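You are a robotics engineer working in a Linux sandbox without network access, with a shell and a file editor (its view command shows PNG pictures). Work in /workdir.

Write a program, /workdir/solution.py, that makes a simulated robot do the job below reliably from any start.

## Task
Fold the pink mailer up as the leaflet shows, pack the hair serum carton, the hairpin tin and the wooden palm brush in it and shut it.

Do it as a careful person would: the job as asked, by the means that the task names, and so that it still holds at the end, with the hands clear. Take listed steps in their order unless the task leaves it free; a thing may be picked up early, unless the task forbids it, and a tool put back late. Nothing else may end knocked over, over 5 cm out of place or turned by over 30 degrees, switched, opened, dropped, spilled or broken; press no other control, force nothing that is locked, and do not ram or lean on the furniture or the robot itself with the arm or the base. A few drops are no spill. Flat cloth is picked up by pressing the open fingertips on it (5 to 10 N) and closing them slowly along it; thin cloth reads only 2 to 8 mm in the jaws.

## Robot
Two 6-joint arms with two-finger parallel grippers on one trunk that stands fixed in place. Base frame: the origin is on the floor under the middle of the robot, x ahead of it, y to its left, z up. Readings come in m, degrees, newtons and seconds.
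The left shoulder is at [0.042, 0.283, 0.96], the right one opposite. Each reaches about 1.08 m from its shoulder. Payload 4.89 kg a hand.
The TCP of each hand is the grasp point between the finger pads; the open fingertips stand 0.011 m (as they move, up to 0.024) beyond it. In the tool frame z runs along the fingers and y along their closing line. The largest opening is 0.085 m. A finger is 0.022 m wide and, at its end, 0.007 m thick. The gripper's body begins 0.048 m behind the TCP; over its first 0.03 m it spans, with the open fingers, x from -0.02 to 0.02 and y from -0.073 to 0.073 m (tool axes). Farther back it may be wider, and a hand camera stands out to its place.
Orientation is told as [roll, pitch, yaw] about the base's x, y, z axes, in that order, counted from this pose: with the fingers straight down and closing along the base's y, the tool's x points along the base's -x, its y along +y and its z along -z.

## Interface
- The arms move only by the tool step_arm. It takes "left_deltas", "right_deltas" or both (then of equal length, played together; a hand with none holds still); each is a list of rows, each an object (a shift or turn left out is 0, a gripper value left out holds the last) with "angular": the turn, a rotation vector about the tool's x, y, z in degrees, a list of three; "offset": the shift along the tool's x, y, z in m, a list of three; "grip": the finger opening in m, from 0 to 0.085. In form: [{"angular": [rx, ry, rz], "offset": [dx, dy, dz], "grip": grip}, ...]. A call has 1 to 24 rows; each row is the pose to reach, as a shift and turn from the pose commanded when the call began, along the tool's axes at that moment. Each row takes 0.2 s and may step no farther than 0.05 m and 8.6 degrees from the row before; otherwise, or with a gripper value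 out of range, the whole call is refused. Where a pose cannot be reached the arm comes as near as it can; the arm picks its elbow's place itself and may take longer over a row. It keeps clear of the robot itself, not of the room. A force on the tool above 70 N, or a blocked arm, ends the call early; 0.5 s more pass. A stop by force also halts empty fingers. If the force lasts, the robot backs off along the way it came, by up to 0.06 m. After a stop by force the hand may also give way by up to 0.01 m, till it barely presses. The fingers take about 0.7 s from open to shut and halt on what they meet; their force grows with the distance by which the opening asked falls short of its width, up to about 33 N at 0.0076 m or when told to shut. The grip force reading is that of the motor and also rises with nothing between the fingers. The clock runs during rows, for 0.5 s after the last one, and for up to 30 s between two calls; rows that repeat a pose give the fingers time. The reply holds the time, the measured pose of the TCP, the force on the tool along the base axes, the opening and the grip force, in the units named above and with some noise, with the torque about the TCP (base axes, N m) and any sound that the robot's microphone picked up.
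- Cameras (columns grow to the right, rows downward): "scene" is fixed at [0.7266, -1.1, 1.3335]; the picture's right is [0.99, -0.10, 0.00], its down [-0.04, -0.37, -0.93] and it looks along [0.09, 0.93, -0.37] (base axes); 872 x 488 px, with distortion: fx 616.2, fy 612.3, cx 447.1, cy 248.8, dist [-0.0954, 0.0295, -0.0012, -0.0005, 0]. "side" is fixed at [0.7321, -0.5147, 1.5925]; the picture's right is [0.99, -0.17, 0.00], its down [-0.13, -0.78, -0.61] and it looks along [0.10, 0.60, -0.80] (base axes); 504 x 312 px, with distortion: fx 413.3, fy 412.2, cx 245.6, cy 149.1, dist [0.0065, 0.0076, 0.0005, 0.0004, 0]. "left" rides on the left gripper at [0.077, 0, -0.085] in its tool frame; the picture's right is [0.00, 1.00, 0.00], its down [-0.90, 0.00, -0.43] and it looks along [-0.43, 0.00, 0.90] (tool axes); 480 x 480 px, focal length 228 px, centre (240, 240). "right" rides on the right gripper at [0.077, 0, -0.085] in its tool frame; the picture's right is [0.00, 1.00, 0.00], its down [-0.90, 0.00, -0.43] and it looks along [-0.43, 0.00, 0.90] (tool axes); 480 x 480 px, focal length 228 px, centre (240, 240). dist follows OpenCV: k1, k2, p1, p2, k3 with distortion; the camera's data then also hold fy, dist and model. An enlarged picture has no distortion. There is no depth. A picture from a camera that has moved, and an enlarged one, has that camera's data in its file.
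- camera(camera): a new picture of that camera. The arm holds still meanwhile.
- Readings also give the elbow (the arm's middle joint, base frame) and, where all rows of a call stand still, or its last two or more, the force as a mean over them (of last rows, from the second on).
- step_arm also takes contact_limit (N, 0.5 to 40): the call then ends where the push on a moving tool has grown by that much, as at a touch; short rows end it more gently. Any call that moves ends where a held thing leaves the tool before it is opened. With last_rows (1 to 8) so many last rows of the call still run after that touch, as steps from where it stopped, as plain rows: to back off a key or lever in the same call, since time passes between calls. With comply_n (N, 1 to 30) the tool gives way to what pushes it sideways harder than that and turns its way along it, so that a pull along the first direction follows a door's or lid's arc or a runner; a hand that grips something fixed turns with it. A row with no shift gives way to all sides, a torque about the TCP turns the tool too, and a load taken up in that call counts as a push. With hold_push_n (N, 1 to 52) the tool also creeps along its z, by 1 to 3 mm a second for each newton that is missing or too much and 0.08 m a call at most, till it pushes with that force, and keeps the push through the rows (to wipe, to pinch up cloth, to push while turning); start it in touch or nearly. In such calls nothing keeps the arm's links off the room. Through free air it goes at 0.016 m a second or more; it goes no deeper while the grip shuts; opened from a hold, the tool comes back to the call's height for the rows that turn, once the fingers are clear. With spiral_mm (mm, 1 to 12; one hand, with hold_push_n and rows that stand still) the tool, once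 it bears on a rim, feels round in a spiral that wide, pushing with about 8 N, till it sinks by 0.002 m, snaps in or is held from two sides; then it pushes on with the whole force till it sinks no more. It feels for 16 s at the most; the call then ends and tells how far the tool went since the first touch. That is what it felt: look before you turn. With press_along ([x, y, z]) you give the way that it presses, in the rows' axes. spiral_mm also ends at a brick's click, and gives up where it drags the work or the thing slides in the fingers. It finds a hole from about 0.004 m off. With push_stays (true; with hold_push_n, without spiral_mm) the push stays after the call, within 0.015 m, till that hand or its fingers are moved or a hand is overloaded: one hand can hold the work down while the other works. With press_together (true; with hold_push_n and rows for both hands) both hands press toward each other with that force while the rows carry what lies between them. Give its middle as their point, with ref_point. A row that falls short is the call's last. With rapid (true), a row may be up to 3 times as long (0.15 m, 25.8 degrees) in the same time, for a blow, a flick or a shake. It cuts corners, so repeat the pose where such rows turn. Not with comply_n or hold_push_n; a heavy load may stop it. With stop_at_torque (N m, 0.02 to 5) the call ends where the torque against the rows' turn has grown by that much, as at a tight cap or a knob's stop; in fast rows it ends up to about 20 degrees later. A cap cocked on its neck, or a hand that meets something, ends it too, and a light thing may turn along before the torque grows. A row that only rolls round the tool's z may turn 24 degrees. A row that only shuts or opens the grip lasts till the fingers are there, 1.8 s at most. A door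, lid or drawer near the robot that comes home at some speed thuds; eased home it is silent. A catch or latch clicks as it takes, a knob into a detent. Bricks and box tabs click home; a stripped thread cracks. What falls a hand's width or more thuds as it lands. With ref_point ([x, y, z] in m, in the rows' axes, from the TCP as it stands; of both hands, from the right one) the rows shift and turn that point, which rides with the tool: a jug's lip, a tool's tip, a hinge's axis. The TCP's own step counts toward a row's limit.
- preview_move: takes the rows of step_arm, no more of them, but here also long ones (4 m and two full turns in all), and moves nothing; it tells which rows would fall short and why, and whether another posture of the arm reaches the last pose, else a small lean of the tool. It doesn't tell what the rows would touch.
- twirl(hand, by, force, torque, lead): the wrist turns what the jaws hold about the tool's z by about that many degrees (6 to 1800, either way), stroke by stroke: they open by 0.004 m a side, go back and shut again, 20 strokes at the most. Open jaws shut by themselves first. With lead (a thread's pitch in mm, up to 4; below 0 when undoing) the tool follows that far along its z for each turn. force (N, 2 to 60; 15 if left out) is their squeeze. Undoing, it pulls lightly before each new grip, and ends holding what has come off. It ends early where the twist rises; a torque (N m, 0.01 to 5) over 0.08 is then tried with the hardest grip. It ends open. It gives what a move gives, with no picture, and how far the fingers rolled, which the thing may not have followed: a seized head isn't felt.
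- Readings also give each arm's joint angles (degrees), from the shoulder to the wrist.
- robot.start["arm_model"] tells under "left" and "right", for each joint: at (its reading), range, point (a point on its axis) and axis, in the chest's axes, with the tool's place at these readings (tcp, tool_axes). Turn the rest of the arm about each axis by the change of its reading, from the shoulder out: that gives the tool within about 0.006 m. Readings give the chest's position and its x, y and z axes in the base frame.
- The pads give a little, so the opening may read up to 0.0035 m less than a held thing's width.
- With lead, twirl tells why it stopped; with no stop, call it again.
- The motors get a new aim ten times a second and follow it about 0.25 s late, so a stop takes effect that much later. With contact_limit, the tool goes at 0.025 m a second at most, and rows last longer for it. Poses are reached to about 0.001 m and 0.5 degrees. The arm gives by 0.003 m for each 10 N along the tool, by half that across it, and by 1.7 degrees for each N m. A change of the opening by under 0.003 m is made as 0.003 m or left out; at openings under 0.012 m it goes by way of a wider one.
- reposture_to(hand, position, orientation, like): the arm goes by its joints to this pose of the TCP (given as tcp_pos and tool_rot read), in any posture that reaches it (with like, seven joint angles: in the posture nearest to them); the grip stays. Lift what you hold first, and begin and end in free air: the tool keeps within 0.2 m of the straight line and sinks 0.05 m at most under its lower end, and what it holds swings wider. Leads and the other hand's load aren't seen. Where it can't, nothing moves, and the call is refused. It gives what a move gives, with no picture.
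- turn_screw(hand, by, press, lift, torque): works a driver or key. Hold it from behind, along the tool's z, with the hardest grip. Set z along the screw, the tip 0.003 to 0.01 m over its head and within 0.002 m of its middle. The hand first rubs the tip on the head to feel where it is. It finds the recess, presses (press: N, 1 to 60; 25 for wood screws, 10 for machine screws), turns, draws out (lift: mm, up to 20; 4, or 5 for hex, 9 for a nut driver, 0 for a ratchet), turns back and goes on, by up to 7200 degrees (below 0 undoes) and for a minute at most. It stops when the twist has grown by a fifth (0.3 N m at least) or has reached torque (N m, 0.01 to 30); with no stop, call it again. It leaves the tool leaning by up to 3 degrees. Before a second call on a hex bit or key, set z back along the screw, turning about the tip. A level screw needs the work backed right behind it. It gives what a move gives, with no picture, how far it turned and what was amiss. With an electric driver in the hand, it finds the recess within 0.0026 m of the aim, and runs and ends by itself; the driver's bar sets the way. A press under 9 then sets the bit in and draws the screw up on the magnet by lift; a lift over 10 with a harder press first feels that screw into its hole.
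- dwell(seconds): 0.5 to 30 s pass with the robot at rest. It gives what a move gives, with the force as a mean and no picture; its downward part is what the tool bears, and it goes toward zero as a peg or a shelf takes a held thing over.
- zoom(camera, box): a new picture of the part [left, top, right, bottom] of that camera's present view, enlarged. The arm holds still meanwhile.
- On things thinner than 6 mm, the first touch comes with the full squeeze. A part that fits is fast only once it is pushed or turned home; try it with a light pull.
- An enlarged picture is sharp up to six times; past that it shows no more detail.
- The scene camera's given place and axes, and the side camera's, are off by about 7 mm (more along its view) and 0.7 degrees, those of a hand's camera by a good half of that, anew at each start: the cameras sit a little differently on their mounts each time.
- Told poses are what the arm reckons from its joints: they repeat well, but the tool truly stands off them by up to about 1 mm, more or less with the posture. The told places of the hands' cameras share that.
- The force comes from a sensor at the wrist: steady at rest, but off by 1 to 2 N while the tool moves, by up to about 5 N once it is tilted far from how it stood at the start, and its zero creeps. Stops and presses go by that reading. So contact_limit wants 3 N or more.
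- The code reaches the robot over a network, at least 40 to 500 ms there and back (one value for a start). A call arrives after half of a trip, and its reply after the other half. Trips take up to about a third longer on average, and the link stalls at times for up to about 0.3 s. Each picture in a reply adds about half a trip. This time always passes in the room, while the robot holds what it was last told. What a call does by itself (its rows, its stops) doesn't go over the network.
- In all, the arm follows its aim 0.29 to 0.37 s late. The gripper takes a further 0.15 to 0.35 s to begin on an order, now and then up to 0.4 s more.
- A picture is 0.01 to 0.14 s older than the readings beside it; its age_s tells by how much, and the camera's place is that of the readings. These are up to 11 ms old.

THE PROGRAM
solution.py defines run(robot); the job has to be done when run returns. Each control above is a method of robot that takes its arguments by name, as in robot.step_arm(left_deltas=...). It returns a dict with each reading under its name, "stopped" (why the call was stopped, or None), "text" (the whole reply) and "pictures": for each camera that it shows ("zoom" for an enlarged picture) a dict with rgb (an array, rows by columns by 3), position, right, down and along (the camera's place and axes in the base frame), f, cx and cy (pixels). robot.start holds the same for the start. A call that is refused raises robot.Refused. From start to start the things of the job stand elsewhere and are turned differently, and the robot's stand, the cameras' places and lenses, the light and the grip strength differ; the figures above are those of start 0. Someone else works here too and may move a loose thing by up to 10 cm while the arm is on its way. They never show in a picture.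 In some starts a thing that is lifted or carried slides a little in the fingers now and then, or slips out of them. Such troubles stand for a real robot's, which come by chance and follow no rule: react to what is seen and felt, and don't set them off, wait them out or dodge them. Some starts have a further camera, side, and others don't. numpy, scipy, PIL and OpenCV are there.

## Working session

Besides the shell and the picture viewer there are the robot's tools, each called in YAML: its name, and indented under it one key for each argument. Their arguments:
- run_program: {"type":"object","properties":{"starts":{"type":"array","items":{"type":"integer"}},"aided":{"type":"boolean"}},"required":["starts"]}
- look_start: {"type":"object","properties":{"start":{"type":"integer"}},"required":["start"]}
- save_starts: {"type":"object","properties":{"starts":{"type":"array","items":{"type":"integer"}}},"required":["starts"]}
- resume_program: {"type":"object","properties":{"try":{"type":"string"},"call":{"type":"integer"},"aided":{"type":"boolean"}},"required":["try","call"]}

Start 0 reads:
time_s: 0.0
left_tcp_pos: [0.5711, 0.2187, 1.0064]
left_tool_rot: [0.0, -0.1, -0.1]
left_ft_force: [0.0, 0.0, 0.0]
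left_ft_torque: [0.0, 0.0, 0.0]
left_grip_width: 0.0852
left_gripper_force: 0.0
left_joint angles: [7.4, 8.6, 0.0, 101.1, 109.7, 90.0, 7.3]
left_elbow: [0.1221, 0.405, 1.38]
right_tcp_pos: [0.562, -0.2802, 1.0114]
right_tool_rot: [0.0, 0.0, -0.1]
right_ft_force: [0.0, 0.0, 0.0]
right_ft_torque: [0.0, 0.0, 0.0]
right_grip_width: 0.0852
right_gripper_force: 0.1
right_joint angles: [0.7, 4.6, 0.0, 104.8, 109.4, 90.0, 0.7]
right_elbow: [0.094, -0.413, 1.384]
chest position: [-0.0001, -0.0001, 0.9599]
chest axes: [[1.0, -0.0004, 0.0], [0.0004, 1.0, 0.0], [0.0, 0.0, 1.0]]
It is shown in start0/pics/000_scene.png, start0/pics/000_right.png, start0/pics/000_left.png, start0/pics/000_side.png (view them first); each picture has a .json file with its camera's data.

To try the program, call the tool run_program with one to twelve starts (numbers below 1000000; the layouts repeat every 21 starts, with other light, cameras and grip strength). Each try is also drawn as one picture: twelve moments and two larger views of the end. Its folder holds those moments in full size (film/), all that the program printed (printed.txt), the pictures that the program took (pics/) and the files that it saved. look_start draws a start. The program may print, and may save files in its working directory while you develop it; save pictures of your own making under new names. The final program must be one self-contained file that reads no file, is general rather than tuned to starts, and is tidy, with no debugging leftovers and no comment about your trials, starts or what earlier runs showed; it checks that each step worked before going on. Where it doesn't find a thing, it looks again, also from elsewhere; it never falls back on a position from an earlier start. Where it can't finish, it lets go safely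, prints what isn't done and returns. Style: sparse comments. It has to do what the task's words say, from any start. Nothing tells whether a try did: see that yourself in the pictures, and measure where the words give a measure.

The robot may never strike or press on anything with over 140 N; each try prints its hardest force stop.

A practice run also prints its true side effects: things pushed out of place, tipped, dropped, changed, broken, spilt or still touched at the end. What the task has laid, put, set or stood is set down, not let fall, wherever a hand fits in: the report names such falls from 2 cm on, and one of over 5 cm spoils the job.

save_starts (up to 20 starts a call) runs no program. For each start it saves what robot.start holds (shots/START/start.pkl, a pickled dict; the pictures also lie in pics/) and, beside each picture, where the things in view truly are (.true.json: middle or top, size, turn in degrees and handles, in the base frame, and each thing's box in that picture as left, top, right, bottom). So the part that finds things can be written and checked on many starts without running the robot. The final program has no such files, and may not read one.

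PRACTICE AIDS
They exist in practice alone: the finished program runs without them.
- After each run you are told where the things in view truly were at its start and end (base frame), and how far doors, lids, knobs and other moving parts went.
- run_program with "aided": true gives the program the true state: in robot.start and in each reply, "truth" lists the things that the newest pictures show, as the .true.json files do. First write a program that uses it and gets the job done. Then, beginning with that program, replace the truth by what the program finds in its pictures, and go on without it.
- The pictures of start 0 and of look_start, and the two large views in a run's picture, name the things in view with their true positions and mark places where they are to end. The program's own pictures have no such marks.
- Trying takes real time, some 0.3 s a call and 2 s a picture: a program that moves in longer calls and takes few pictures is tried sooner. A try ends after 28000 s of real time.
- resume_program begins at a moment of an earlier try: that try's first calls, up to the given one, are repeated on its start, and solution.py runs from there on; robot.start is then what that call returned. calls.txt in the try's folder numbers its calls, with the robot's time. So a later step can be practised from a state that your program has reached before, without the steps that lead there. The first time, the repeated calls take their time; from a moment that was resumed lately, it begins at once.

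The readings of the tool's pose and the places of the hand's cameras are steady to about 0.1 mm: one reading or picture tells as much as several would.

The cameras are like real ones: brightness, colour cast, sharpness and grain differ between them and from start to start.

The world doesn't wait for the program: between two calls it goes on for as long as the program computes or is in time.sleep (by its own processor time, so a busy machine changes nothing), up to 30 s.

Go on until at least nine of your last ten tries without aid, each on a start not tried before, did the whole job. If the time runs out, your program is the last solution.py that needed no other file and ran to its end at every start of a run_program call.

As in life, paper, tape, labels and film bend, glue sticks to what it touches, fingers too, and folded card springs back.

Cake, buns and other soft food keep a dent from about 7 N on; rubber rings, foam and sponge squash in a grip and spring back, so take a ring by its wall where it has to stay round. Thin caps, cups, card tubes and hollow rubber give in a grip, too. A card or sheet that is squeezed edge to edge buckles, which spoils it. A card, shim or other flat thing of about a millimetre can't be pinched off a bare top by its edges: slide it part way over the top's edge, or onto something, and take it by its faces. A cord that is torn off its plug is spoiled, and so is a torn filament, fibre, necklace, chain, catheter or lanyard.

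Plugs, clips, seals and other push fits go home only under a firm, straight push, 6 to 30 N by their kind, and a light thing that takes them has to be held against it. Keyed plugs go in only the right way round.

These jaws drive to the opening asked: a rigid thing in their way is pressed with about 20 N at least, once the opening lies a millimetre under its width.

```bash
cd /workdir; ls -laR . | head -50; cat start0/pics/*.json; nproc; free -g; python3 -c "import cv2, scipy, numpy; print(cv2.__version__, scipy.__version__, numpy.__version__)"
```

```text
.:
total 16
drwxr-xr-x  4 agent agent 4096 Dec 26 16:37 .
drwxr-xr-x 22 root  root  4096 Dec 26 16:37 ..
drwxr-xr-x  2 agent agent 4096 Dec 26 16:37 pics
drwxr-xr-x  3 agent agent 4096 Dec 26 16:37 start0

./pics:
total 8
drwxr-xr-x 2 agent agent 4096 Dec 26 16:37 .
drwxr-xr-x 4 agent agent 4096 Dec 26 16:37 ..

./start0:
total 12
drwxr-xr-x 3 agent agent 4096 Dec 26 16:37 .
drwxr-xr-x 4 agent agent 4096 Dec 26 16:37 ..
drwxr-xr-x 2 agent agent 4096 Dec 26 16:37 pics

./start0/pics:
total 1540
drwxr-xr-x 2 agent agent   4096 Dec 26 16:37 .
drwxr-xr-x 3 agent agent   4096 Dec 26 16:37 ..
-rw-r--r-- 1 agent agent    196 Jan  1  1970 000_left.json
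-rw-r--r-- 1 agent agent 301438 Jan  1  1970 000_left.png
-rw-r--r-- 1 agent agent    194 Jan  1  1970 000_right.json
-rw-r--r-- 1 agent agent 379046 Jan  1  1970 000_right.png
-rw-r--r-- 1 agent agent    270 Jan  1  1970 000_scene.json
-rw-r--r-- 1 agent agent 629042 Jan  1  1970 000_scene.png
-rw-r--r-- 1 agent agent    276 Jan  1  1970 000_side.json
-rw-r--r-- 1 agent agent 234186 Jan  1  1970 000_side.png
{"position": [0.4941, 0.2185, 1.0909], "right": [0.0026, 1.0, -0.0006], "down": [0.9025, -0.002, 0.4307], "along": [0.4307, -0.0016, -0.9025], "f": 227.5, "cx": 240.0, "cy": 240.0, "age_s": 0.024}{"position": [0.486, -0.28, 1.0955], "right": [0.0017, 1.0, -0.0003], "down": [0.9029, -0.0014, 0.4298], "along": [0.4298, -0.001, -0.9029], "f": 227.5, "cx": 240.0, "cy": 240.0, "age_s": 0.018}{"position": [0.7266, -1.1, 1.3335], "right": [0.995, -0.1, 0.0], "down": [-0.0369, -0.3666, -0.9296], "along": [0.093, 0.925, -0.3685], "f": 616.2, "cx": 447.1, "cy": 248.8, "fy": 612.3, "dist": [-0.0954, 0.0295, -0.0012, -0.0005, 0], "model": "radial", "age_s": 0.125}{"position": [0.7321, -0.5147, 1.5925], "right": [0.9861, -0.1661, 0.0], "down": [-0.1321, -0.7843, -0.6061], "along": [0.1007, 0.5977, -0.7954], "f": 413.3, "cx": 245.6, "cy": 149.1, "fy": 412.2, "dist": [0.0065, 0.0076, 0.0005, 0.0004, 0], "model": "radial", "age_s": 0.074}2
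               total        used        free      shared  buff/cache   available
Mem:               3           0           3           0           0           3
Swap:              0           0           0
4.12.0 1.16.1 2.3.5
```

View /workdir/start0/pics/000_scene.png

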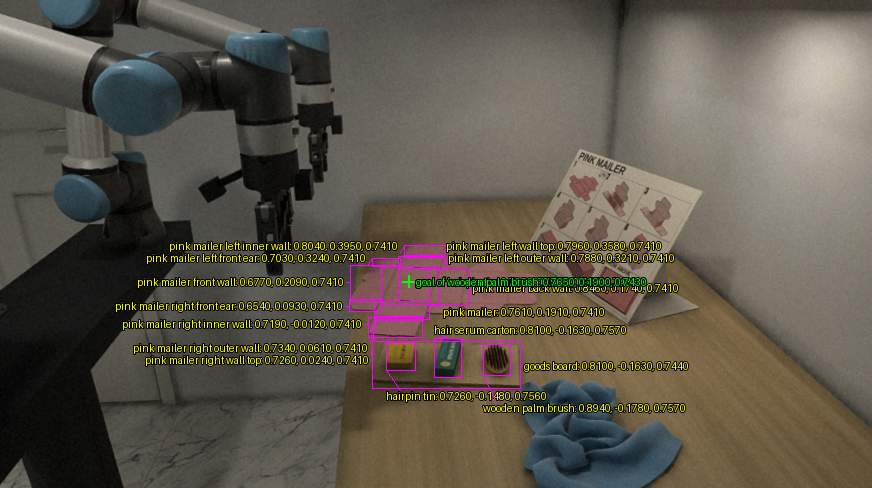

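View /workdir/start0/pics/000_right.png

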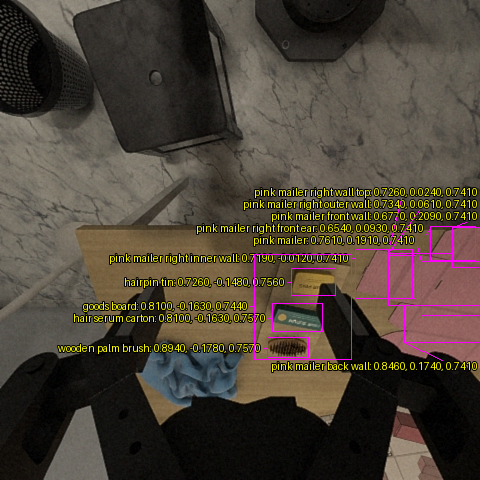

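View /workdir/start0/pics/000_left.png

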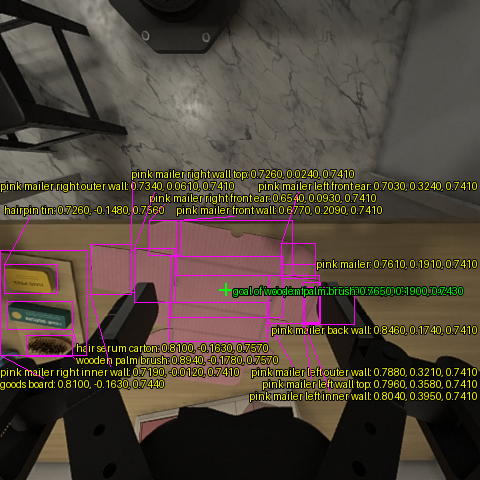

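View /workdir/start0/pics/000_side.png

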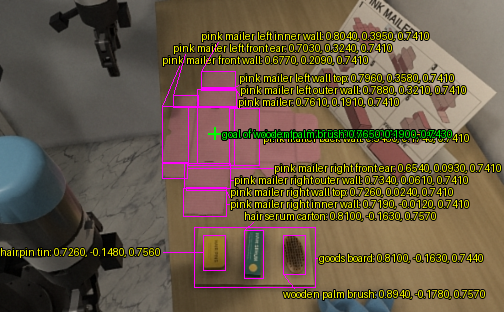

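save_starts:
  starts: [0,1,2,3,4,5,6,7,8,9,10,11,12,13,14,15,16,17,18,19]

```text
shots/0: start.pkl, pics/000_scene.true.json, pics/000_right.true.json, pics/000_left.true.json, pics/000_side.true.json
shots/1: start.pkl, pics/000_scene.true.json, pics/000_right.true.json, pics/000_left.true.json, pics/000_side.true.json
shots/2: start.pkl, pics/000_scene.true.json, pics/000_right.true.json, pics/000_left.true.json, pics/000_side.true.json
shots/3: start.pkl, pics/000_scene.true.json, pics/000_right.true.json, pics/000_left.true.json, pics/000_side.true.json
shots/4: start.pkl, pics/000_scene.true.json, pics/000_right.true.json, pics/000_left.true.json, pics/000_side.true.json
shots/5: start.pkl, pics/000_scene.true.json, pics/000_right.true.json, pics/000_left.true.json, pics/000_side.true.json
shots/6: start.pkl, pics/000_scene.true.json, pics/000_right.true.json, pics/000_left.true.json, pics/000_side.true.json
shots/7: start.pkl, pics/000_scene.true.json, pics/000_right.true.json, pics/000_left.true.json, pics/000_side.true.json
shots/8: start.pkl, pics/000_scene.true.json, pics/000_right.true.json, pics/000_left.true.json, pics/000_side.true.json
shots/9: start.pkl, pics/000_scene.true.json, pics/000_right.true.json, pics/000_left.true.json, pics/000_side.true.json
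shots/10: start.pkl, pics/000_scene.true.json, pics/000_right.true.json, pics/000_left.true.json, pics/000_side.true.json
shots/11: start.pkl, pics/000_scene.true.json, pics/000_right.true.json, pics/000_left.true.json, pics/000_side.true.json
shots/12: start.pkl, pics/000_scene.true.json, pics/000_right.true.json, pics/000_left.true.json, pics/000_side.true.json
shots/13: start.pkl, pics/000_scene.true.json, pics/000_right.true.json, pics/000_left.true.json, pics/000_side.true.json
shots/14: start.pkl, pics/000_scene.true.json, pics/000_right.true.json, pics/000_left.true.json, pics/000_side.true.json
shots/15: start.pkl, pics/000_scene.true.json, pics/000_right.true.json, pics/000_left.true.json, pics/000_side.true.json
shots/16: start.pkl, pics/000_scene.true.json, pics/000_right.true.json, pics/000_left.true.json, pics/000_side.true.json
shots/17: start.pkl, pics/000_scene.true.json, pics/000_right.true.json, pics/000_left.true.json, pics/000_side.true.json
shots/18: start.pkl, pics/000_scene.true.json, pics/000_right.true.json, pics/000_left.true.json, pics/000_side.true.json
shots/19: start.pkl, pics/000_scene.true.json, pics/000_right.true.json, pics/000_left.true.json, pics/000_side.true.json
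```

save_starts:
  starts: [20]

```text
shots/20: start.pkl, pics/000_scene.true.json, pics/000_right.true.json, pics/000_left.true.json, pics/000_side.true.json
```

```bash
cd /workdir; ls shots/0 shots/0/pics; python3 -c "
import json,pickle
for c in ['scene','left']:
    d=json.load(open(f'shots/0/pics/000_{c}.true.json'))
    print(c)
    for t in (d if isinstance(d,list) else d.items()): print(t)
s=pickle.load(open('shots/0/start.pkl','rb'))
for k,v in s.items():
    if k!='pictures': print(k,v)
    else: print({c:list(p.keys()) for c,p in v.items()})
"
```

```text
shots/0:
pics
start.pkl

shots/0/pics:
000_left.json
000_left.png
000_left.true.json
000_right.json
000_right.png
000_right.true.json
000_scene.json
000_scene.png
000_scene.true.json
000_side.json
000_side.png
000_side.true.json
scene
('time_s', 0.0)
('things', [{'name': 'pink mailer', 'centre': [0.761, 0.191, 0.741], 'size': [0.196, 0.103, 0.003], 'yaw': -102.0, 'tilt': 0, 'foot_top_z': [0.74, 0.743], 'box': [381, 266, 439, 304]}, {'name': 'hair serum carton', 'centre': [0.81, -0.163, 0.757], 'size': [0.1, 0.034, 0.018], 'yaw': -104.0, 'tilt': 0, 'foot_top_z': [0.748, 0.766], 'box': [434, 338, 461, 377]}, {'name': 'pink mailer inside', 'top': [0.765, 0.19, 0.743], 'size': [0.152, 0.076], 'yaw': -102.0}, {'name': 'hairpin tin', 'centre': [0.726, -0.148, 0.756], 'size': [0.071, 0.046, 0.016], 'yaw': -97.0, 'tilt': 0, 'foot_top_z': [0.748, 0.764], 'box': [386, 342, 415, 370]}, {'name': 'wooden palm brush', 'centre': [0.894, -0.178, 0.757], 'size': [0.087, 0.046, 0.018], 'yaw': -94.0, 'tilt': 0, 'foot_top_z': [0.748, 0.766], 'box': [483, 344, 510, 375]}, {'name': 'pink mailer front wall', 'centre': [0.677, 0.209, 0.741], 'moves': 'turns', 'axis': [0.21, 0.98, 0.0], 'pivot': [0.711, 0.202, 0.741], 'now':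 0.0, 'shut_open': [90.0, 0.0], 'box': [350, 265, 398, 301]}, {'name': 'pink mailer right front ear', 'centre': [0.654, 0.093, 0.741], 'handles': [[0.655, 0.076, 0.741]], 'moves': 'turns', 'axis': [-0.98, 0.21, 0.0], 'pivot': [0.657, 0.116, 0.741], 'now': -0.0, 'shut_open': [90.0, 0.0], 'box': [349, 299, 380, 311]}, {'name': 'pink mailer left front ear', 'centre': [0.703, 0.324, 0.741], 'handles': [[0.71, 0.339, 0.741]], 'moves': 'turns', 'axis': [0.98, -0.21, 0.0], 'pivot': [0.696, 0.302, 0.741], 'now': -0.0, 'shut_open': [90.0, 0.0], 'box': [372, 258, 400, 266]}, {'name': 'pink mailer right outer wall', 'centre': [0.734, 0.061, 0.741], 'moves': 'turns', 'axis': [-0.98, 0.21, 0.0], 'pivot': [0.741, 0.095, 0.741], 'now': -0.0, 'shut_open': [90.0, 0.0], 'box': [374, 301, 429, 319]}, {'name': 'pink mailer left outer wall', 'centre': [0.788, 0.321, 0.741], 'moves': 'turns', 'axis': [0.98, -0.21, 0.0], 'pivot': [0.781, 0.287, 0.741], 'now': -0.0, 'shut_open': [90.0, 0.0], 'box': [398, 256, 444, 268]}, {'name': 'pink mailer right wall top', 'centre': [0.726, 0.024, 0.741], 'moves': 'turns', 'axis': [-0.98, 0.21, 0.0], 'pivot': [0.727, 0.027, 0.741], 'now': -0.0, 'shut_open': [90.0, 0.0], 'box': [375, 316, 423, 320]}, {'name': 'pink mailer left wall top', 'centre': [0.796, 0.358, 0.741], 'moves': 'turns', 'axis': [0.98, -0.21, 0.0], 'pivot': [0.796, 0.355, 0.741], 'now': -0.0, 'shut_open': [90.0, 0.0], 'box': [404, 255, 442, 257]}, {'name': 'pink mailer right inner wall', 'centre': [0.719, -0.012, 0.741], 'handles': [[0.713, -0.038, 0.741]], 'moves': 'turns', 'axis': [-0.98, 0.21, 0.0], 'pivot': [0.725, 0.021, 0.741], 'now': -0.0, 'shut_open': [90.0, 0.0], 'box': [368, 317, 422, 337]}, {'name': 'goods board', 'centre': [0.81, -0.163, 0.744], 'size': [0.13, 0.25, 0.008], 'yaw':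 -100.0, 'tilt': 0, 'foot_top_z': [0.74, 0.748], 'box': [372, 341, 520, 388]}, {'name': 'pink mailer back wall', 'centre': [0.846, 0.174, 0.741], 'moves': 'turns', 'axis': [-0.21, -0.98, 0.0], 'pivot': [0.812, 0.181, 0.741], 'now': -0.0, 'shut_open': [90.0, 0.0], 'box': [429, 268, 468, 305]}, {'name': 'pink mailer left inner wall', 'centre': [0.804, 0.395, 0.741], 'handles': [[0.809, 0.42, 0.741]], 'moves': 'turns', 'axis': [0.98, -0.21, 0.0], 'pivot': [0.797, 0.362, 0.741], 'now': -0.0, 'shut_open': [90.0, 0.0], 'box': [404, 245, 444, 257]}])
left
('time_s', 0.0)
('things', [{'name': 'pink mailer', 'centre': [0.761, 0.191, 0.741], 'size': [0.196, 0.103, 0.003], 'yaw': -102.0, 'tilt': 0, 'foot_top_z': [0.74, 0.743], 'box': [170, 256, 282, 317]}, {'name': 'hair serum carton', 'centre': [0.81, -0.163, 0.757], 'size': [0.1, 0.034, 0.018], 'yaw': -104.0, 'tilt': 0, 'foot_top_z': [0.748, 0.766], 'box': [7, 301, 72, 329]}, {'name': 'pink mailer inside', 'top': [0.765, 0.19, 0.743], 'size': [0.152, 0.076], 'yaw': -102.0}, {'name': 'hairpin tin', 'centre': [0.726, -0.148, 0.756], 'size': [0.071, 0.046, 0.016], 'yaw': -97.0, 'tilt': 0, 'foot_top_z': [0.748, 0.764], 'box': [4, 264, 57, 293]}, {'name': 'wooden palm brush', 'centre': [0.894, -0.178, 0.757], 'size': [0.087, 0.046, 0.018], 'yaw': -94.0, 'tilt': 0, 'foot_top_z': [0.748, 0.766], 'box': [26, 335, 72, 356]}, {'name': 'pink mailer front wall', 'centre': [0.677, 0.209, 0.741], 'moves': 'turns', 'axis': [0.21, 0.98, 0.0], 'pivot': [0.711, 0.202, 0.741], 'now': 0.0, 'shut_open': [90.0, 0.0], 'box': [176, 220, 292, 275]}, {'name': 'pink mailer right front ear', 'centre': [0.654, 0.093, 0.741], 'handles': [[0.655, 0.076, 0.741]], 'moves': 'turns', 'axis': [-0.98, 0.21, 0.0], 'pivot': [0.657, 0.116, 0.741], 'now': -0.0, 'shut_open':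 [90.0, 0.0], 'box': [149, 220, 180, 255]}, {'name': 'pink mailer left front ear', 'centre': [0.703, 0.324, 0.741], 'handles': [[0.71, 0.339, 0.741]], 'moves': 'turns', 'axis': [0.98, -0.21, 0.0], 'pivot': [0.696, 0.302, 0.741], 'now': -0.0, 'shut_open': [90.0, 0.0], 'box': [281, 243, 315, 278]}, {'name': 'pink mailer right outer wall', 'centre': [0.734, 0.061, 0.741], 'moves': 'turns', 'axis': [-0.98, 0.21, 0.0], 'pivot': [0.741, 0.095, 0.741], 'now': -0.0, 'shut_open': [90.0, 0.0], 'box': [134, 248, 175, 302]}, {'name': 'pink mailer left outer wall', 'centre': [0.788, 0.321, 0.741], 'moves': 'turns', 'axis': [0.98, -0.21, 0.0], 'pivot': [0.781, 0.287, 0.741], 'now': -0.0, 'shut_open': [90.0, 0.0], 'box': [268, 275, 319, 323]}, {'name': 'pink mailer right wall top', 'centre': [0.726, 0.024, 0.741], 'moves': 'turns', 'axis': [-0.98, 0.21, 0.0], 'pivot': [0.727, 0.027, 0.741], 'now': -0.0, 'shut_open': [90.0, 0.0], 'box': [131, 250, 134, 292]}, {'name': 'pink mailer left wall top', 'centre': [0.796, 0.358, 0.741], 'moves': 'turns', 'axis': [0.98, -0.21, 0.0], 'pivot': [0.796, 0.355, 0.741], 'now': -0.0, 'shut_open': [90.0, 0.0], 'box': [302, 282, 320, 322]}, {'name': 'pink mailer right inner wall', 'centre': [0.719, -0.012, 0.741], 'handles': [[0.713, -0.038, 0.741]], 'moves': 'turns', 'axis': [-0.98, 0.21, 0.0], 'pivot': [0.725, 0.021, 0.741], 'now': -0.0, 'shut_open': [90.0, 0.0], 'box': [90, 244, 131, 294]}, {'name': 'goods board', 'centre': [0.81, -0.163, 0.744], 'size': [0.13, 0.25, 0.008], 'yaw': -100.0, 'tilt': 0, 'foot_top_z': [0.74, 0.748], 'box': [0, 250, 86, 355]}, {'name': 'pink mailer back wall', 'centre': [0.846, 0.174, 0.741], 'moves': 'turns', 'axis': [-0.21, -0.98, 0.0], 'pivot': [0.812, 0.181, 0.741], 'now': -0.0, 'shut_open': [90.0, 0.0], 'box': [169, 302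, 267, 341]}, {'name': 'pink mailer left inner wall', 'centre': [0.804, 0.395, 0.741], 'handles': [[0.809, 0.42, 0.741]], 'moves': 'turns', 'axis': [0.98, -0.21, 0.0], 'pivot': [0.797, 0.362, 0.741], 'now': -0.0, 'shut_open': [90.0, 0.0], 'box': [304, 287, 354, 324]}])
stopped None
text time_s: 0.0
left_tcp_pos: [0.5711, 0.2187, 1.0064]
left_tool_rot: [0.0, -0.1, -0.1]
left_ft_force: [0.0, 0.0, 0.0]
left_ft_torque: [0.0, 0.0, 0.0]
left_grip_width: 0.0852
left_gripper_force: 0.0
left_joint angles: [7.4, 8.6, 0.0, 101.1, 109.7, 90.0, 7.3]
left_elbow: [0.1221, 0.405, 1.38]
right_tcp_pos: [0.562, -0.2802, 1.0114]
right_tool_rot: [0.0, 0.0, -0.1]
right_ft_force: [0.0, 0.0, 0.0]
right_ft_torque: [0.0, 0.0, 0.0]
right_grip_width: 0.0852
right_gripper_force: 0.1
right_joint angles: [0.7, 4.6, 0.0, 104.8, 109.4, 90.0, 0.7]
right_elbow: [0.094, -0.413, 1.384]
chest position: [-0.0001, -0.0001, 0.9599]
chest axes: [[1.0, -0.0004, 0.0], [0.0004, 1.0, 0.0], [0.0, 0.0, 1.0]]
time_s 0.0
left_tcp_pos [0.5711, 0.2187, 1.0064]
left_tool_rot [0.0, -0.1, -0.1]
left_ft_force [0.0, 0.0, 0.0]
left_ft_torque [0.0, 0.0, 0.0]
left_grip_width 0.0852
left_gripper_force 0.0
left_joint angles [7.4, 8.6, 0.0, 101.1, 109.7, 90.0, 7.3]
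left_elbow [0.1221, 0.405, 1.38]
right_tcp_pos [0.562, -0.2802, 1.0114]
right_tool_rot [0.0, 0.0, -0.1]
right_ft_force [0.0, 0.0, 0.0]
right_ft_torque [0.0, 0.0, 0.0]
right_grip_width 0.0852
right_gripper_force 0.1
right_joint angles [0.7, 4.6, 0.0, 104.8, 109.4, 90.0, 0.7]
right_elbow [0.094, -0.413, 1.384]
chest position [-0.0001, -0.0001, 0.9599]
chest axes [[1.0, -0.0004, 0.0], [0.0004, 1.0, 0.0], [0.0, 0.0, 1.0]]
{'scene': ['position', 'right', 'down', 'along', 'f', 'cx', 'cy', 'fy', 'dist', 'model', 'age_s', 'rgb'], 'right': ['position', 'right', 'down', 'along', 'f', 'cx', 'cy', 'age_s', 'rgb'], 'left': ['position', 'right', 'down', 'along', 'f', 'cx', 'cy', 'age_s', 'rgb'], 'side': ['position', 'right', 'down', 'along', 'f', 'cx', 'cy', 'fy', 'dist', 'model', 'age_s', 'rgb']}
arm_model {'left': {'at': [7.37, 8.55, 0.0, 101.11, 109.72, 90.0, 7.28], 'range': [[-170.0, 170.0], [-95.0, 112.0], [0.0, 0.0], [2.0, 164.0], [-66.0, 273.0], [-170.0, 170.0], [-175.0, 175.0]], 'point': [[0.06, 0.42, 0.0], [0.0423, 0.2831, 0.0], [0.0423, 0.2831, 0.0], [0.1218, 0.405, 0.4203], [0.4879, 0.3576, 0.2884], [0.4716, 0.2317, 0.2884], [0.5709, 0.2188, 0.1885]], 'axis': [[0.0, 0.0, -1.0], [0.1282, 0.9917, 0.0], [0.0, 0.0, 0.0], [0.1282, 0.9917, 0.0], [-0.1282, -0.9917, 0.0], [0.9917, -0.1282, 0.0009], [-0.0009, 0.0001, 1.0]], 'slides': [False, False, False, False, False, False, False], 'tcp': [0.571, 0.2188, 0.0464], 'tool_axes': [[-1.0, 0.0015, -0.0009], [0.0015, 1.0, -0.0001], [0.0009, -0.0001, -1.0]]}, 'right': {'at': [0.66, 4.61, 0.0, 104.79, 109.39, 90.0, 0.7], 'range': [[-170.0, 170.0], [-95.0, 112.0], [0.0, 0.0], [2.0, 164.0], [-66.0, 273.0], [-170.0, 170.0], [-175.0, 175.0]], 'point': [[0.06, -0.42, 0.0], [0.0584, -0.282, 0.0], [0.0584, -0.282, 0.0], [0.0941, -0.4126, 0.4236],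 [0.4638, -0.4083, 0.2934], [0.4623, -0.2813, 0.2934], [0.5623, -0.2802, 0.1934]], 'axis': [[0.0, 0.0, 1.0], [-0.0116, 0.9999, 0.0], [0.0, 0.0, 0.0], [-0.0116, 0.9999, 0.0], [0.0116, -0.9999, 0.0], [-0.9999, -0.0116, 0.0002], [-0.0002, -0.0001, -1.0]], 'slides': [False, False, False, False, False, False, False], 'tcp': [0.5623, -0.2802, 0.0514], 'tool_axes': [[-1.0, 0.0006, 0.0002], [0.0006, 1.0, -0.0001], [-0.0002, -0.0001, -1.0]]}}
```

```bash
cd /workdir; cat > /tmp/sum.py <<'E'
import json,pickle,glob
import numpy as np
from PIL import Image
for s in range(21):
    th={}
    for f in glob.glob(f'shots/{s}/pics/*.true.json'):
        for t in json.load(open(f))['things']: th[t['name']]=t
    st=pickle.load(open(f'shots/{s}/start.pkl','rb'))
    print('---',s,list(st['pictures'].keys()), st['left_tcp_pos'],st['right_tcp_pos'], st['chest position'])
    for n,t in th.items():
        if 'size' in t: print('   ',n,t.get('centre',t.get('top')),t['size'],t['yaw'])
    print('    ',[n.replace('pink mailer ','') for n in th if 'size' not in th[n]])
ims=[np.array(Image.open(f'shots/{s}/pics/000_scene.png').convert('RGB').resize((581,325))) for s in range(21)]
rows=[np.hstack(ims[i*3:i*3+3]) for i in range(7)]
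Image.fromarray(np.vstack(rows[:4])).save('/tmp/a.png')
Image.fromarray(np.vstack(rows[4:])).save('/tmp/b.png')
E
python3 /tmp/sum.py
```

```text
--- 0 ['scene', 'right', 'left', 'side'] [0.5711, 0.2187, 1.0064] [0.562, -0.2802, 1.0114] [-0.0001, -0.0001, 0.9599]
    pink mailer [0.761, 0.191, 0.741] [0.196, 0.103, 0.003] -102.0
    hair serum carton [0.81, -0.163, 0.757] [0.1, 0.034, 0.018] -104.0
    pink mailer inside [0.765, 0.19, 0.743] [0.152, 0.076] -102.0
    hairpin tin [0.726, -0.148, 0.756] [0.071, 0.046, 0.016] -97.0
    wooden palm brush [0.894, -0.178, 0.757] [0.087, 0.046, 0.018] -94.0
    goods board [0.81, -0.163, 0.744] [0.13, 0.25, 0.008] -100.0
     ['front wall', 'right front ear', 'left front ear', 'right outer wall', 'left outer wall', 'right wall top', 'left wall top', 'right inner wall', 'back wall', 'left inner wall']
--- 1 ['scene', 'right', 'left', 'side'] [0.7047, 0.3639, 1.0078] [0.6078, -0.2474, 0.9746] [-0.0, -0.0001, 0.9599]
    pink mailer [0.749, 0.179, 0.741] [0.196, 0.103, 0.003] -100.0
    hair serum carton [0.823, -0.19, 0.757] [0.1, 0.034, 0.018] -95.0
    pink mailer inside [0.753, 0.179, 0.743] [0.152, 0.076] -100.0
    hairpin tin [0.738, -0.189, 0.756] [0.071, 0.046, 0.016] -88.0
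    wooden palm brush [0.908, -0.192, 0.757] [0.087, 0.046, 0.018] -85.0
    goods board [0.823, -0.19, 0.744] [0.13, 0.25, 0.008] -91.0
     ['left front ear', 'left wall top', 'left inner wall', 'left outer wall', 'left back ear', 'front wall', 'right inner wall', 'back wall', 'right wall top', 'left lid wing']
--- 2 ['scene', 'right', 'left', 'side'] [0.5449, 0.2558, 0.9911] [0.3863, -0.611, 1.0369] [0.0001, 0.0, 0.9601]
    pink mailer [0.767, 0.19, 0.741] [0.196, 0.103, 0.003] -104.0
    hair serum carton [0.826, -0.162, 0.757] [0.1, 0.034, 0.018] -101.0
    pink mailer inside [0.771, 0.189, 0.743] [0.152, 0.076] -104.0
    hairpin tin [0.742, -0.152, 0.756] [0.071, 0.046, 0.016] -94.0
    wooden palm brush [0.911, -0.172, 0.757] [0.087, 0.046, 0.018] -91.0
     ['front wall', 'left front ear', 'right front ear', 'left outer wall', 'right outer wall', 'left wall top', 'right wall top', 'left inner wall', 'right inner wall', 'back wall', 'left back ear']
--- 3 ['scene', 'right', 'left', 'side'] [0.5279, 0.1884, 1.042] [0.6829, -0.316, 1.0747] [-0.0001, -0.0, 0.96]
    pink mailer [0.777, 0.216, 0.741] [0.196, 0.103, 0.003] -96.0
    hair serum carton [0.814, -0.171, 0.757] [0.1, 0.034, 0.018] -100.0
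    pink mailer inside [0.781, 0.216, 0.743] [0.152, 0.076] -96.0
    hairpin tin [0.729, -0.163, 0.756] [0.071, 0.046, 0.016] -93.0
    wooden palm brush [0.899, -0.18, 0.757] [0.087, 0.046, 0.018] -90.0
    goods board [0.814, -0.171, 0.744] [0.13, 0.25, 0.008] -96.0
     ['front wall', 'right front ear', 'left front ear', 'right outer wall', 'right wall top', 'right inner wall', 'left outer wall', 'hair towel', 'left wall top']
--- 4 ['scene', 'right', 'left', 'side'] [0.7192, 0.2894, 0.9755] [0.578, -0.211, 1.0589] [-0.0, -0.0002, 0.9601]
    pink mailer [0.782, 0.177, 0.741] [0.196, 0.103, 0.003] -71.0
    hair serum carton [0.843, -0.167, 0.757] [0.1, 0.034, 0.018] -105.0
    pink mailer inside [0.786, 0.179, 0.743] [0.152, 0.076] -71.0
    hairpin tin [0.76, -0.151, 0.756] [0.071, 0.046, 0.016] -98.0
    wooden palm brush [0.927, -0.184, 0.757] [0.087, 0.046, 0.018] -95.0
     ['left outer wall', 'left wall top', 'left front ear', 'left inner wall', 'left back ear', 'front wall', 'back wall', 'left lid wing', 'lid', 'right front ear', 'right outer wall']
--- 5 ['scene', 'right', 'left', 'side'] [0.5862, 0.2095, 1.0307] [0.5986, -0.2496, 0.9941] [0.0001, 0.0, 0.9599]
    pink mailer [0.743, 0.19, 0.741] [0.196, 0.103, 0.003] -75.0
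    hair serum carton [0.782, -0.166, 0.757] [0.1, 0.034, 0.018] -102.0
    pink mailer inside [0.747, 0.191, 0.743] [0.152, 0.076] -75.0
    hairpin tin [0.698, -0.155, 0.756] [0.071, 0.046, 0.016] -95.0
    wooden palm brush [0.866, -0.177, 0.757] [0.087, 0.046, 0.018] -92.0
    goods board [0.782, -0.166, 0.744] [0.13, 0.25, 0.008] -98.0
     ['left front ear', 'front wall', 'left outer wall', 'left wall top', 'right front ear', 'left inner wall', 'left back ear', 'back wall', 'right outer wall', 'right wall top']
--- 6 ['scene', 'right', 'left', 'side'] [0.5134, 0.2239, 1.0301] [0.5612, -0.2818, 1.0216] [-0.0001, 0.0003, 0.96]
    pink mailer [0.77, 0.209, 0.741] [0.196, 0.103, 0.003] -87.0
    hair serum carton [0.812, -0.161, 0.757] [0.1, 0.034, 0.018] -76.0
    pink mailer inside [0.774, 0.209, 0.743] [0.152, 0.076] -87.0
    hairpin tin [0.732, -0.187, 0.756] [0.071, 0.046, 0.016] -69.0
    wooden palm brush [0.893, -0.135, 0.757] [0.087, 0.046, 0.018] -66.0
    goods board [0.812, -0.161, 0.744] [0.13, 0.25, 0.008] -72.0
     ['front wall', 'left front ear', 'right front ear', 'left outer wall', 'left wall top', 'right outer wall', 'left inner wall', 'right wall top', 'back wall']
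--- 7 ['scene', 'right', 'left', 'side'] [0.6552, 0.2988, 0.9795] [0.6258, -0.2824, 1.0052] [-0.0001, -0.0, 0.96]
    pink mailer [0.748, 0.16, 0.741] [0.196, 0.103, 0.003] -75.0
    hair serum carton [0.796, -0.182, 0.757] [0.1, 0.034, 0.018] -102.0
    pink mailer inside [0.752, 0.161, 0.743] [0.152, 0.076] -75.0
    hairpin tin [0.712, -0.17, 0.756] [0.071, 0.046, 0.016] -95.0
    wooden palm brush [0.88, -0.194, 0.757] [0.087, 0.046, 0.018] -92.0
    goods board [0.796, -0.182, 0.744] [0.13, 0.25, 0.008] -98.0
     ['left front ear', 'left wall top', 'left outer wall', 'left inner wall', 'left back ear', 'front wall', 'back wall', 'left lid wing', 'lid', 'right front ear']
--- 8 ['scene', 'right', 'left', 'side'] [0.6064, 0.323, 1.0192] [0.628, -0.2616, 0.9781] [0.0, 0.0, 0.9601]
    pink mailer [0.76, 0.191, 0.741] [0.196, 0.103, 0.003] -92.0
    hair serum carton [0.783, -0.191, 0.757] [0.1, 0.034, 0.018] -98.0
    pink mailer inside [0.764, 0.191, 0.743] [0.152, 0.076] -92.0
    hairpin tin [0.698, -0.185, 0.756] [0.071, 0.046, 0.016] -91.0
    wooden palm brush [0.867, -0.198, 0.757] [0.087, 0.046, 0.018] -88.0
    goods board [0.783, -0.191, 0.744] [0.13, 0.25, 0.008] -94.0
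     ['left front ear', 'front wall', 'left outer wall', 'left wall top', 'left inner wall', 'right inner wall', 'left back ear', 'right front ear', 'right wall top', 'back wall']
--- 9 ['scene', 'right', 'left', 'side'] [0.6887, 0.2958, 1.0486] [0.6908, -0.3121, 0.9939] [0.0, -0.0001, 0.96]
    pink mailer [0.776, 0.173, 0.741] [0.196, 0.103, 0.003] -99.0
    hair serum carton [0.838, -0.153, 0.757] [0.1, 0.034, 0.018] -85.0
    pink mailer inside [0.78, 0.172, 0.743] [0.152, 0.076] -99.0
    hairpin tin [0.754, -0.167, 0.756] [0.071, 0.046, 0.016] -78.0
    wooden palm brush [0.922, -0.14, 0.757] [0.087, 0.046, 0.018] -75.0
    goods board [0.838, -0.153, 0.744] [0.13, 0.25, 0.008] -81.0
     ['left front ear', 'front wall', 'left outer wall', 'left wall top', 'left inner wall', 'left back ear', 'back wall', 'right inner wall', 'right front ear', 'hair towel']
--- 10 ['scene', 'right', 'left', 'side'] [0.6161, 0.2395, 1.0053] [0.6355, -0.3168, 0.9741] [-0.0, -0.0, 0.9601]
    pink mailer [0.757, 0.129, 0.741] [0.196, 0.103, 0.003] -117.0
    hair serum carton [0.811, -0.168, 0.757] [0.1, 0.034, 0.018] -92.0
    pink mailer inside [0.76, 0.128, 0.743] [0.152, 0.076] -117.0
    hairpin tin [0.726, -0.171, 0.756] [0.071, 0.046, 0.016] -85.0
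    wooden palm brush [0.895, -0.165, 0.757] [0.087, 0.046, 0.018] -82.0
    goods board [0.811, -0.168, 0.744] [0.13, 0.25, 0.008] -88.0
     ['front wall', 'left front ear', 'right front ear', 'left outer wall', 'left wall top', 'right inner wall', 'right outer wall', 'left inner wall', 'back wall', 'right wall top']
--- 11 ['scene', 'right', 'left', 'side'] [0.5262, 0.1934, 1.0789] [0.5241, -0.1989, 1.0669] [0.0002, -0.0, 0.9598]
    pink mailer [0.779, 0.147, 0.741] [0.196, 0.103, 0.003] -58.0
    hair serum carton [0.809, -0.179, 0.757] [0.1, 0.034, 0.018] -88.0
    pink mailer inside [0.782, 0.149, 0.743] [0.152, 0.076] -58.0
    hairpin tin [0.724, -0.188, 0.756] [0.071, 0.046, 0.016] -81.0
    wooden palm brush [0.893, -0.169, 0.757] [0.087, 0.046, 0.018] -78.0
    goods board [0.809, -0.179, 0.744] [0.13, 0.25, 0.008] -84.0
     ['left front ear', 'left wall top', 'left inner wall', 'left outer wall', 'front wall', 'left back ear']
--- 12 ['scene', 'right', 'left', 'side'] [0.6236, 0.328, 0.9735] [0.6491, -0.2898, 1.0312] [-0.0001, 0.0, 0.96]
    pink mailer [0.768, 0.215, 0.741] [0.196, 0.103, 0.003] -103.0
    hair serum carton [0.837, -0.184, 0.757] [0.1, 0.034, 0.018] -91.0
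    pink mailer inside [0.772, 0.214, 0.743] [0.152, 0.076] -103.0
    hairpin tin [0.752, -0.188, 0.756] [0.071, 0.046, 0.016] -84.0
    wooden palm brush [0.922, -0.18, 0.757] [0.087, 0.046, 0.018] -81.0
    goods board [0.837, -0.184, 0.744] [0.13, 0.25, 0.008] -87.0
     ['left front ear', 'front wall', 'left outer wall', 'left wall top', 'left inner wall', 'right front ear', 'left back ear', 'back wall', 'right outer wall', 'right wall top']
--- 13 ['scene', 'right', 'left', 'side'] [0.5704, 0.2681, 0.988] [0.5272, -0.2867, 0.9777] [-0.0, -0.0, 0.9599]
    pink mailer [0.741, 0.171, 0.741] [0.196, 0.103, 0.003] -98.0
    hair serum carton [0.817, -0.177, 0.757] [0.1, 0.034, 0.018] -101.0
    pink mailer inside [0.745, 0.171, 0.743] [0.152, 0.076] -98.0
    hairpin tin [0.732, -0.166, 0.756] [0.071, 0.046, 0.016] -94.0
    wooden palm brush [0.901, -0.188, 0.757] [0.087, 0.046, 0.018] -91.0
    goods board [0.817, -0.177, 0.744] [0.13, 0.25, 0.008] -97.0
     ['left front ear', 'front wall', 'left outer wall', 'left wall top', 'right front ear', 'left inner wall', 'left back ear', 'right outer wall', 'back wall', 'right wall top']
--- 14 ['scene', 'right', 'left', 'side'] [0.6236, 0.3377, 1.0554] [0.5739, -0.2147, 1.0228] [-0.0, -0.0, 0.96]
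    pink mailer [0.735, 0.202, 0.741] [0.196, 0.103, 0.003] -98.0
    hair serum carton [0.8, -0.171, 0.757] [0.1, 0.034, 0.018] -99.0
    pink mailer inside [0.739, 0.201, 0.743] [0.152, 0.076] -98.0
    hairpin tin [0.715, -0.164, 0.756] [0.071, 0.046, 0.016] -92.0
    wooden palm brush [0.885, -0.178, 0.757] [0.087, 0.046, 0.018] -89.0
    goods board [0.8, -0.171, 0.744] [0.13, 0.25, 0.008] -95.0
     ['left front ear', 'front wall', 'left outer wall', 'left wall top', 'left inner wall', 'right inner wall', 'left back ear', 'right front ear', 'back wall', 'right wall top']
--- 15 ['scene', 'right', 'left', 'side'] [0.6021, 0.3302, 1.0727] [0.5354, -0.167, 1.0695] [0.0001, -0.0001, 0.9599]
    pink mailer [0.793, 0.183, 0.741] [0.196, 0.103, 0.003] -72.0
    hair serum carton [0.801, -0.173, 0.757] [0.1, 0.034, 0.018] -108.0
    pink mailer inside [0.797, 0.184, 0.743] [0.152, 0.076] -72.0
    hairpin tin [0.718, -0.153, 0.756] [0.071, 0.046, 0.016] -101.0
    wooden palm brush [0.883, -0.193, 0.757] [0.087, 0.046, 0.018] -98.0
    goods board [0.801, -0.173, 0.744] [0.13, 0.25, 0.008] -104.0
     ['left front ear', 'left inner wall', 'left wall top', 'left outer wall', 'front wall', 'left back ear', 'right front ear', 'back wall']
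--- 16 ['scene', 'right', 'left', 'side'] [0.6836, 0.3567, 1.0372] [0.6249, -0.2692, 1.0484] [-0.0002, -0.0001, 0.96]
    pink mailer [0.759, 0.21, 0.741] [0.196, 0.103, 0.003] -126.0
    hair serum carton [0.819, -0.153, 0.757] [0.1, 0.034, 0.018] -75.0
    pink mailer inside [0.763, 0.208, 0.743] [0.152, 0.076] -126.0
    hairpin tin [0.739, -0.181, 0.756] [0.071, 0.046, 0.016] -68.0
    wooden palm brush [0.899, -0.125, 0.757] [0.087, 0.046, 0.018] -65.0
    goods board [0.819, -0.153, 0.744] [0.13, 0.25, 0.008] -71.0
     ['left front ear', 'front wall', 'left outer wall', 'left wall top', 'left inner wall', 'right front ear', 'left back ear', 'back wall', 'right outer wall', 'right wall top']
--- 17 ['scene', 'right', 'left', 'side'] [0.6455, 0.3156, 0.9745] [0.6673, -0.3443, 1.0804] [0.0, -0.0, 0.9599]
    pink mailer [0.739, 0.134, 0.741] [0.196, 0.103, 0.003] -67.0
    hair serum carton [0.781, -0.174, 0.757] [0.1, 0.034, 0.018] -86.0
    pink mailer inside [0.743, 0.136, 0.743] [0.152, 0.076] -67.0
    hairpin tin [0.697, -0.186, 0.756] [0.071, 0.046, 0.016] -79.0
    wooden palm brush [0.865, -0.162, 0.757] [0.087, 0.046, 0.018] -76.0
    goods board [0.781, -0.174, 0.744] [0.13, 0.25, 0.008] -82.0
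     ['left inner wall', 'left wall top', 'left outer wall', 'left front ear', 'left back ear', 'left lid wing', 'front wall', 'back wall', 'lid', 'right front ear']
--- 18 ['scene', 'right', 'left', 'side'] [0.5505, 0.2663, 1.0783] [0.5376, -0.2769, 1.0388] [-0.0001, 0.0001, 0.9602]
    pink mailer [0.739, 0.191, 0.741] [0.196, 0.103, 0.003] -100.0
    hair serum carton [0.812, -0.169, 0.757] [0.1, 0.034, 0.018] -94.0
    pink mailer inside [0.743, 0.19, 0.743] [0.152, 0.076] -100.0
    hairpin tin [0.727, -0.169, 0.756] [0.071, 0.046, 0.016] -87.0
    wooden palm brush [0.897, -0.168, 0.757] [0.087, 0.046, 0.018] -84.0
    goods board [0.812, -0.169, 0.744] [0.13, 0.25, 0.008] -90.0
     ['front wall', 'left front ear', 'right front ear', 'left outer wall', 'left wall top', 'left inner wall', 'right outer wall', 'right inner wall', 'back wall', 'right wall top']
--- 19 ['scene', 'right', 'left', 'side'] [0.5724, 0.2614, 1.0699] [0.5514, -0.2789, 1.0303] [-0.0, -0.0, 0.9597]
    pink mailer [0.757, 0.189, 0.741] [0.196, 0.103, 0.003] -93.0
    hair serum carton [0.81, -0.157, 0.757] [0.1, 0.034, 0.018] -100.0
    pink mailer inside [0.761, 0.189, 0.743] [0.152, 0.076] -93.0
    hairpin tin [0.726, -0.148, 0.756] [0.071, 0.046, 0.016] -93.0
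    wooden palm brush [0.895, -0.165, 0.757] [0.087, 0.046, 0.018] -90.0
    goods board [0.81, -0.157, 0.744] [0.13, 0.25, 0.008] -96.0
     ['left front ear', 'front wall', 'left outer wall', 'right front ear', 'left wall top', 'left inner wall', 'right outer wall', 'left back ear', 'back wall', 'right inner wall']
--- 20 ['scene', 'right', 'left', 'side'] [0.5281, 0.1892, 0.9977] [0.701, -0.2745, 0.9927] [0.0, -0.0, 0.96]
    pink mailer [0.759, 0.14, 0.741] [0.196, 0.103, 0.003] -98.0
    hair serum carton [0.827, -0.168, 0.757] [0.1, 0.034, 0.018] -80.0
    pink mailer inside [0.763, 0.14, 0.743] [0.152, 0.076] -98.0
    hairpin tin [0.744, -0.188, 0.756] [0.071, 0.046, 0.016] -73.0
    wooden palm brush [0.91, -0.148, 0.757] [0.087, 0.046, 0.018] -70.0
    goods board [0.827, -0.168, 0.744] [0.13, 0.25, 0.008] -76.0
     ['front wall', 'left front ear', 'right front ear', 'right inner wall', 'right wall top', 'left outer wall', 'right outer wall', 'left wall top', 'hair towel', 'left inner wall']
```

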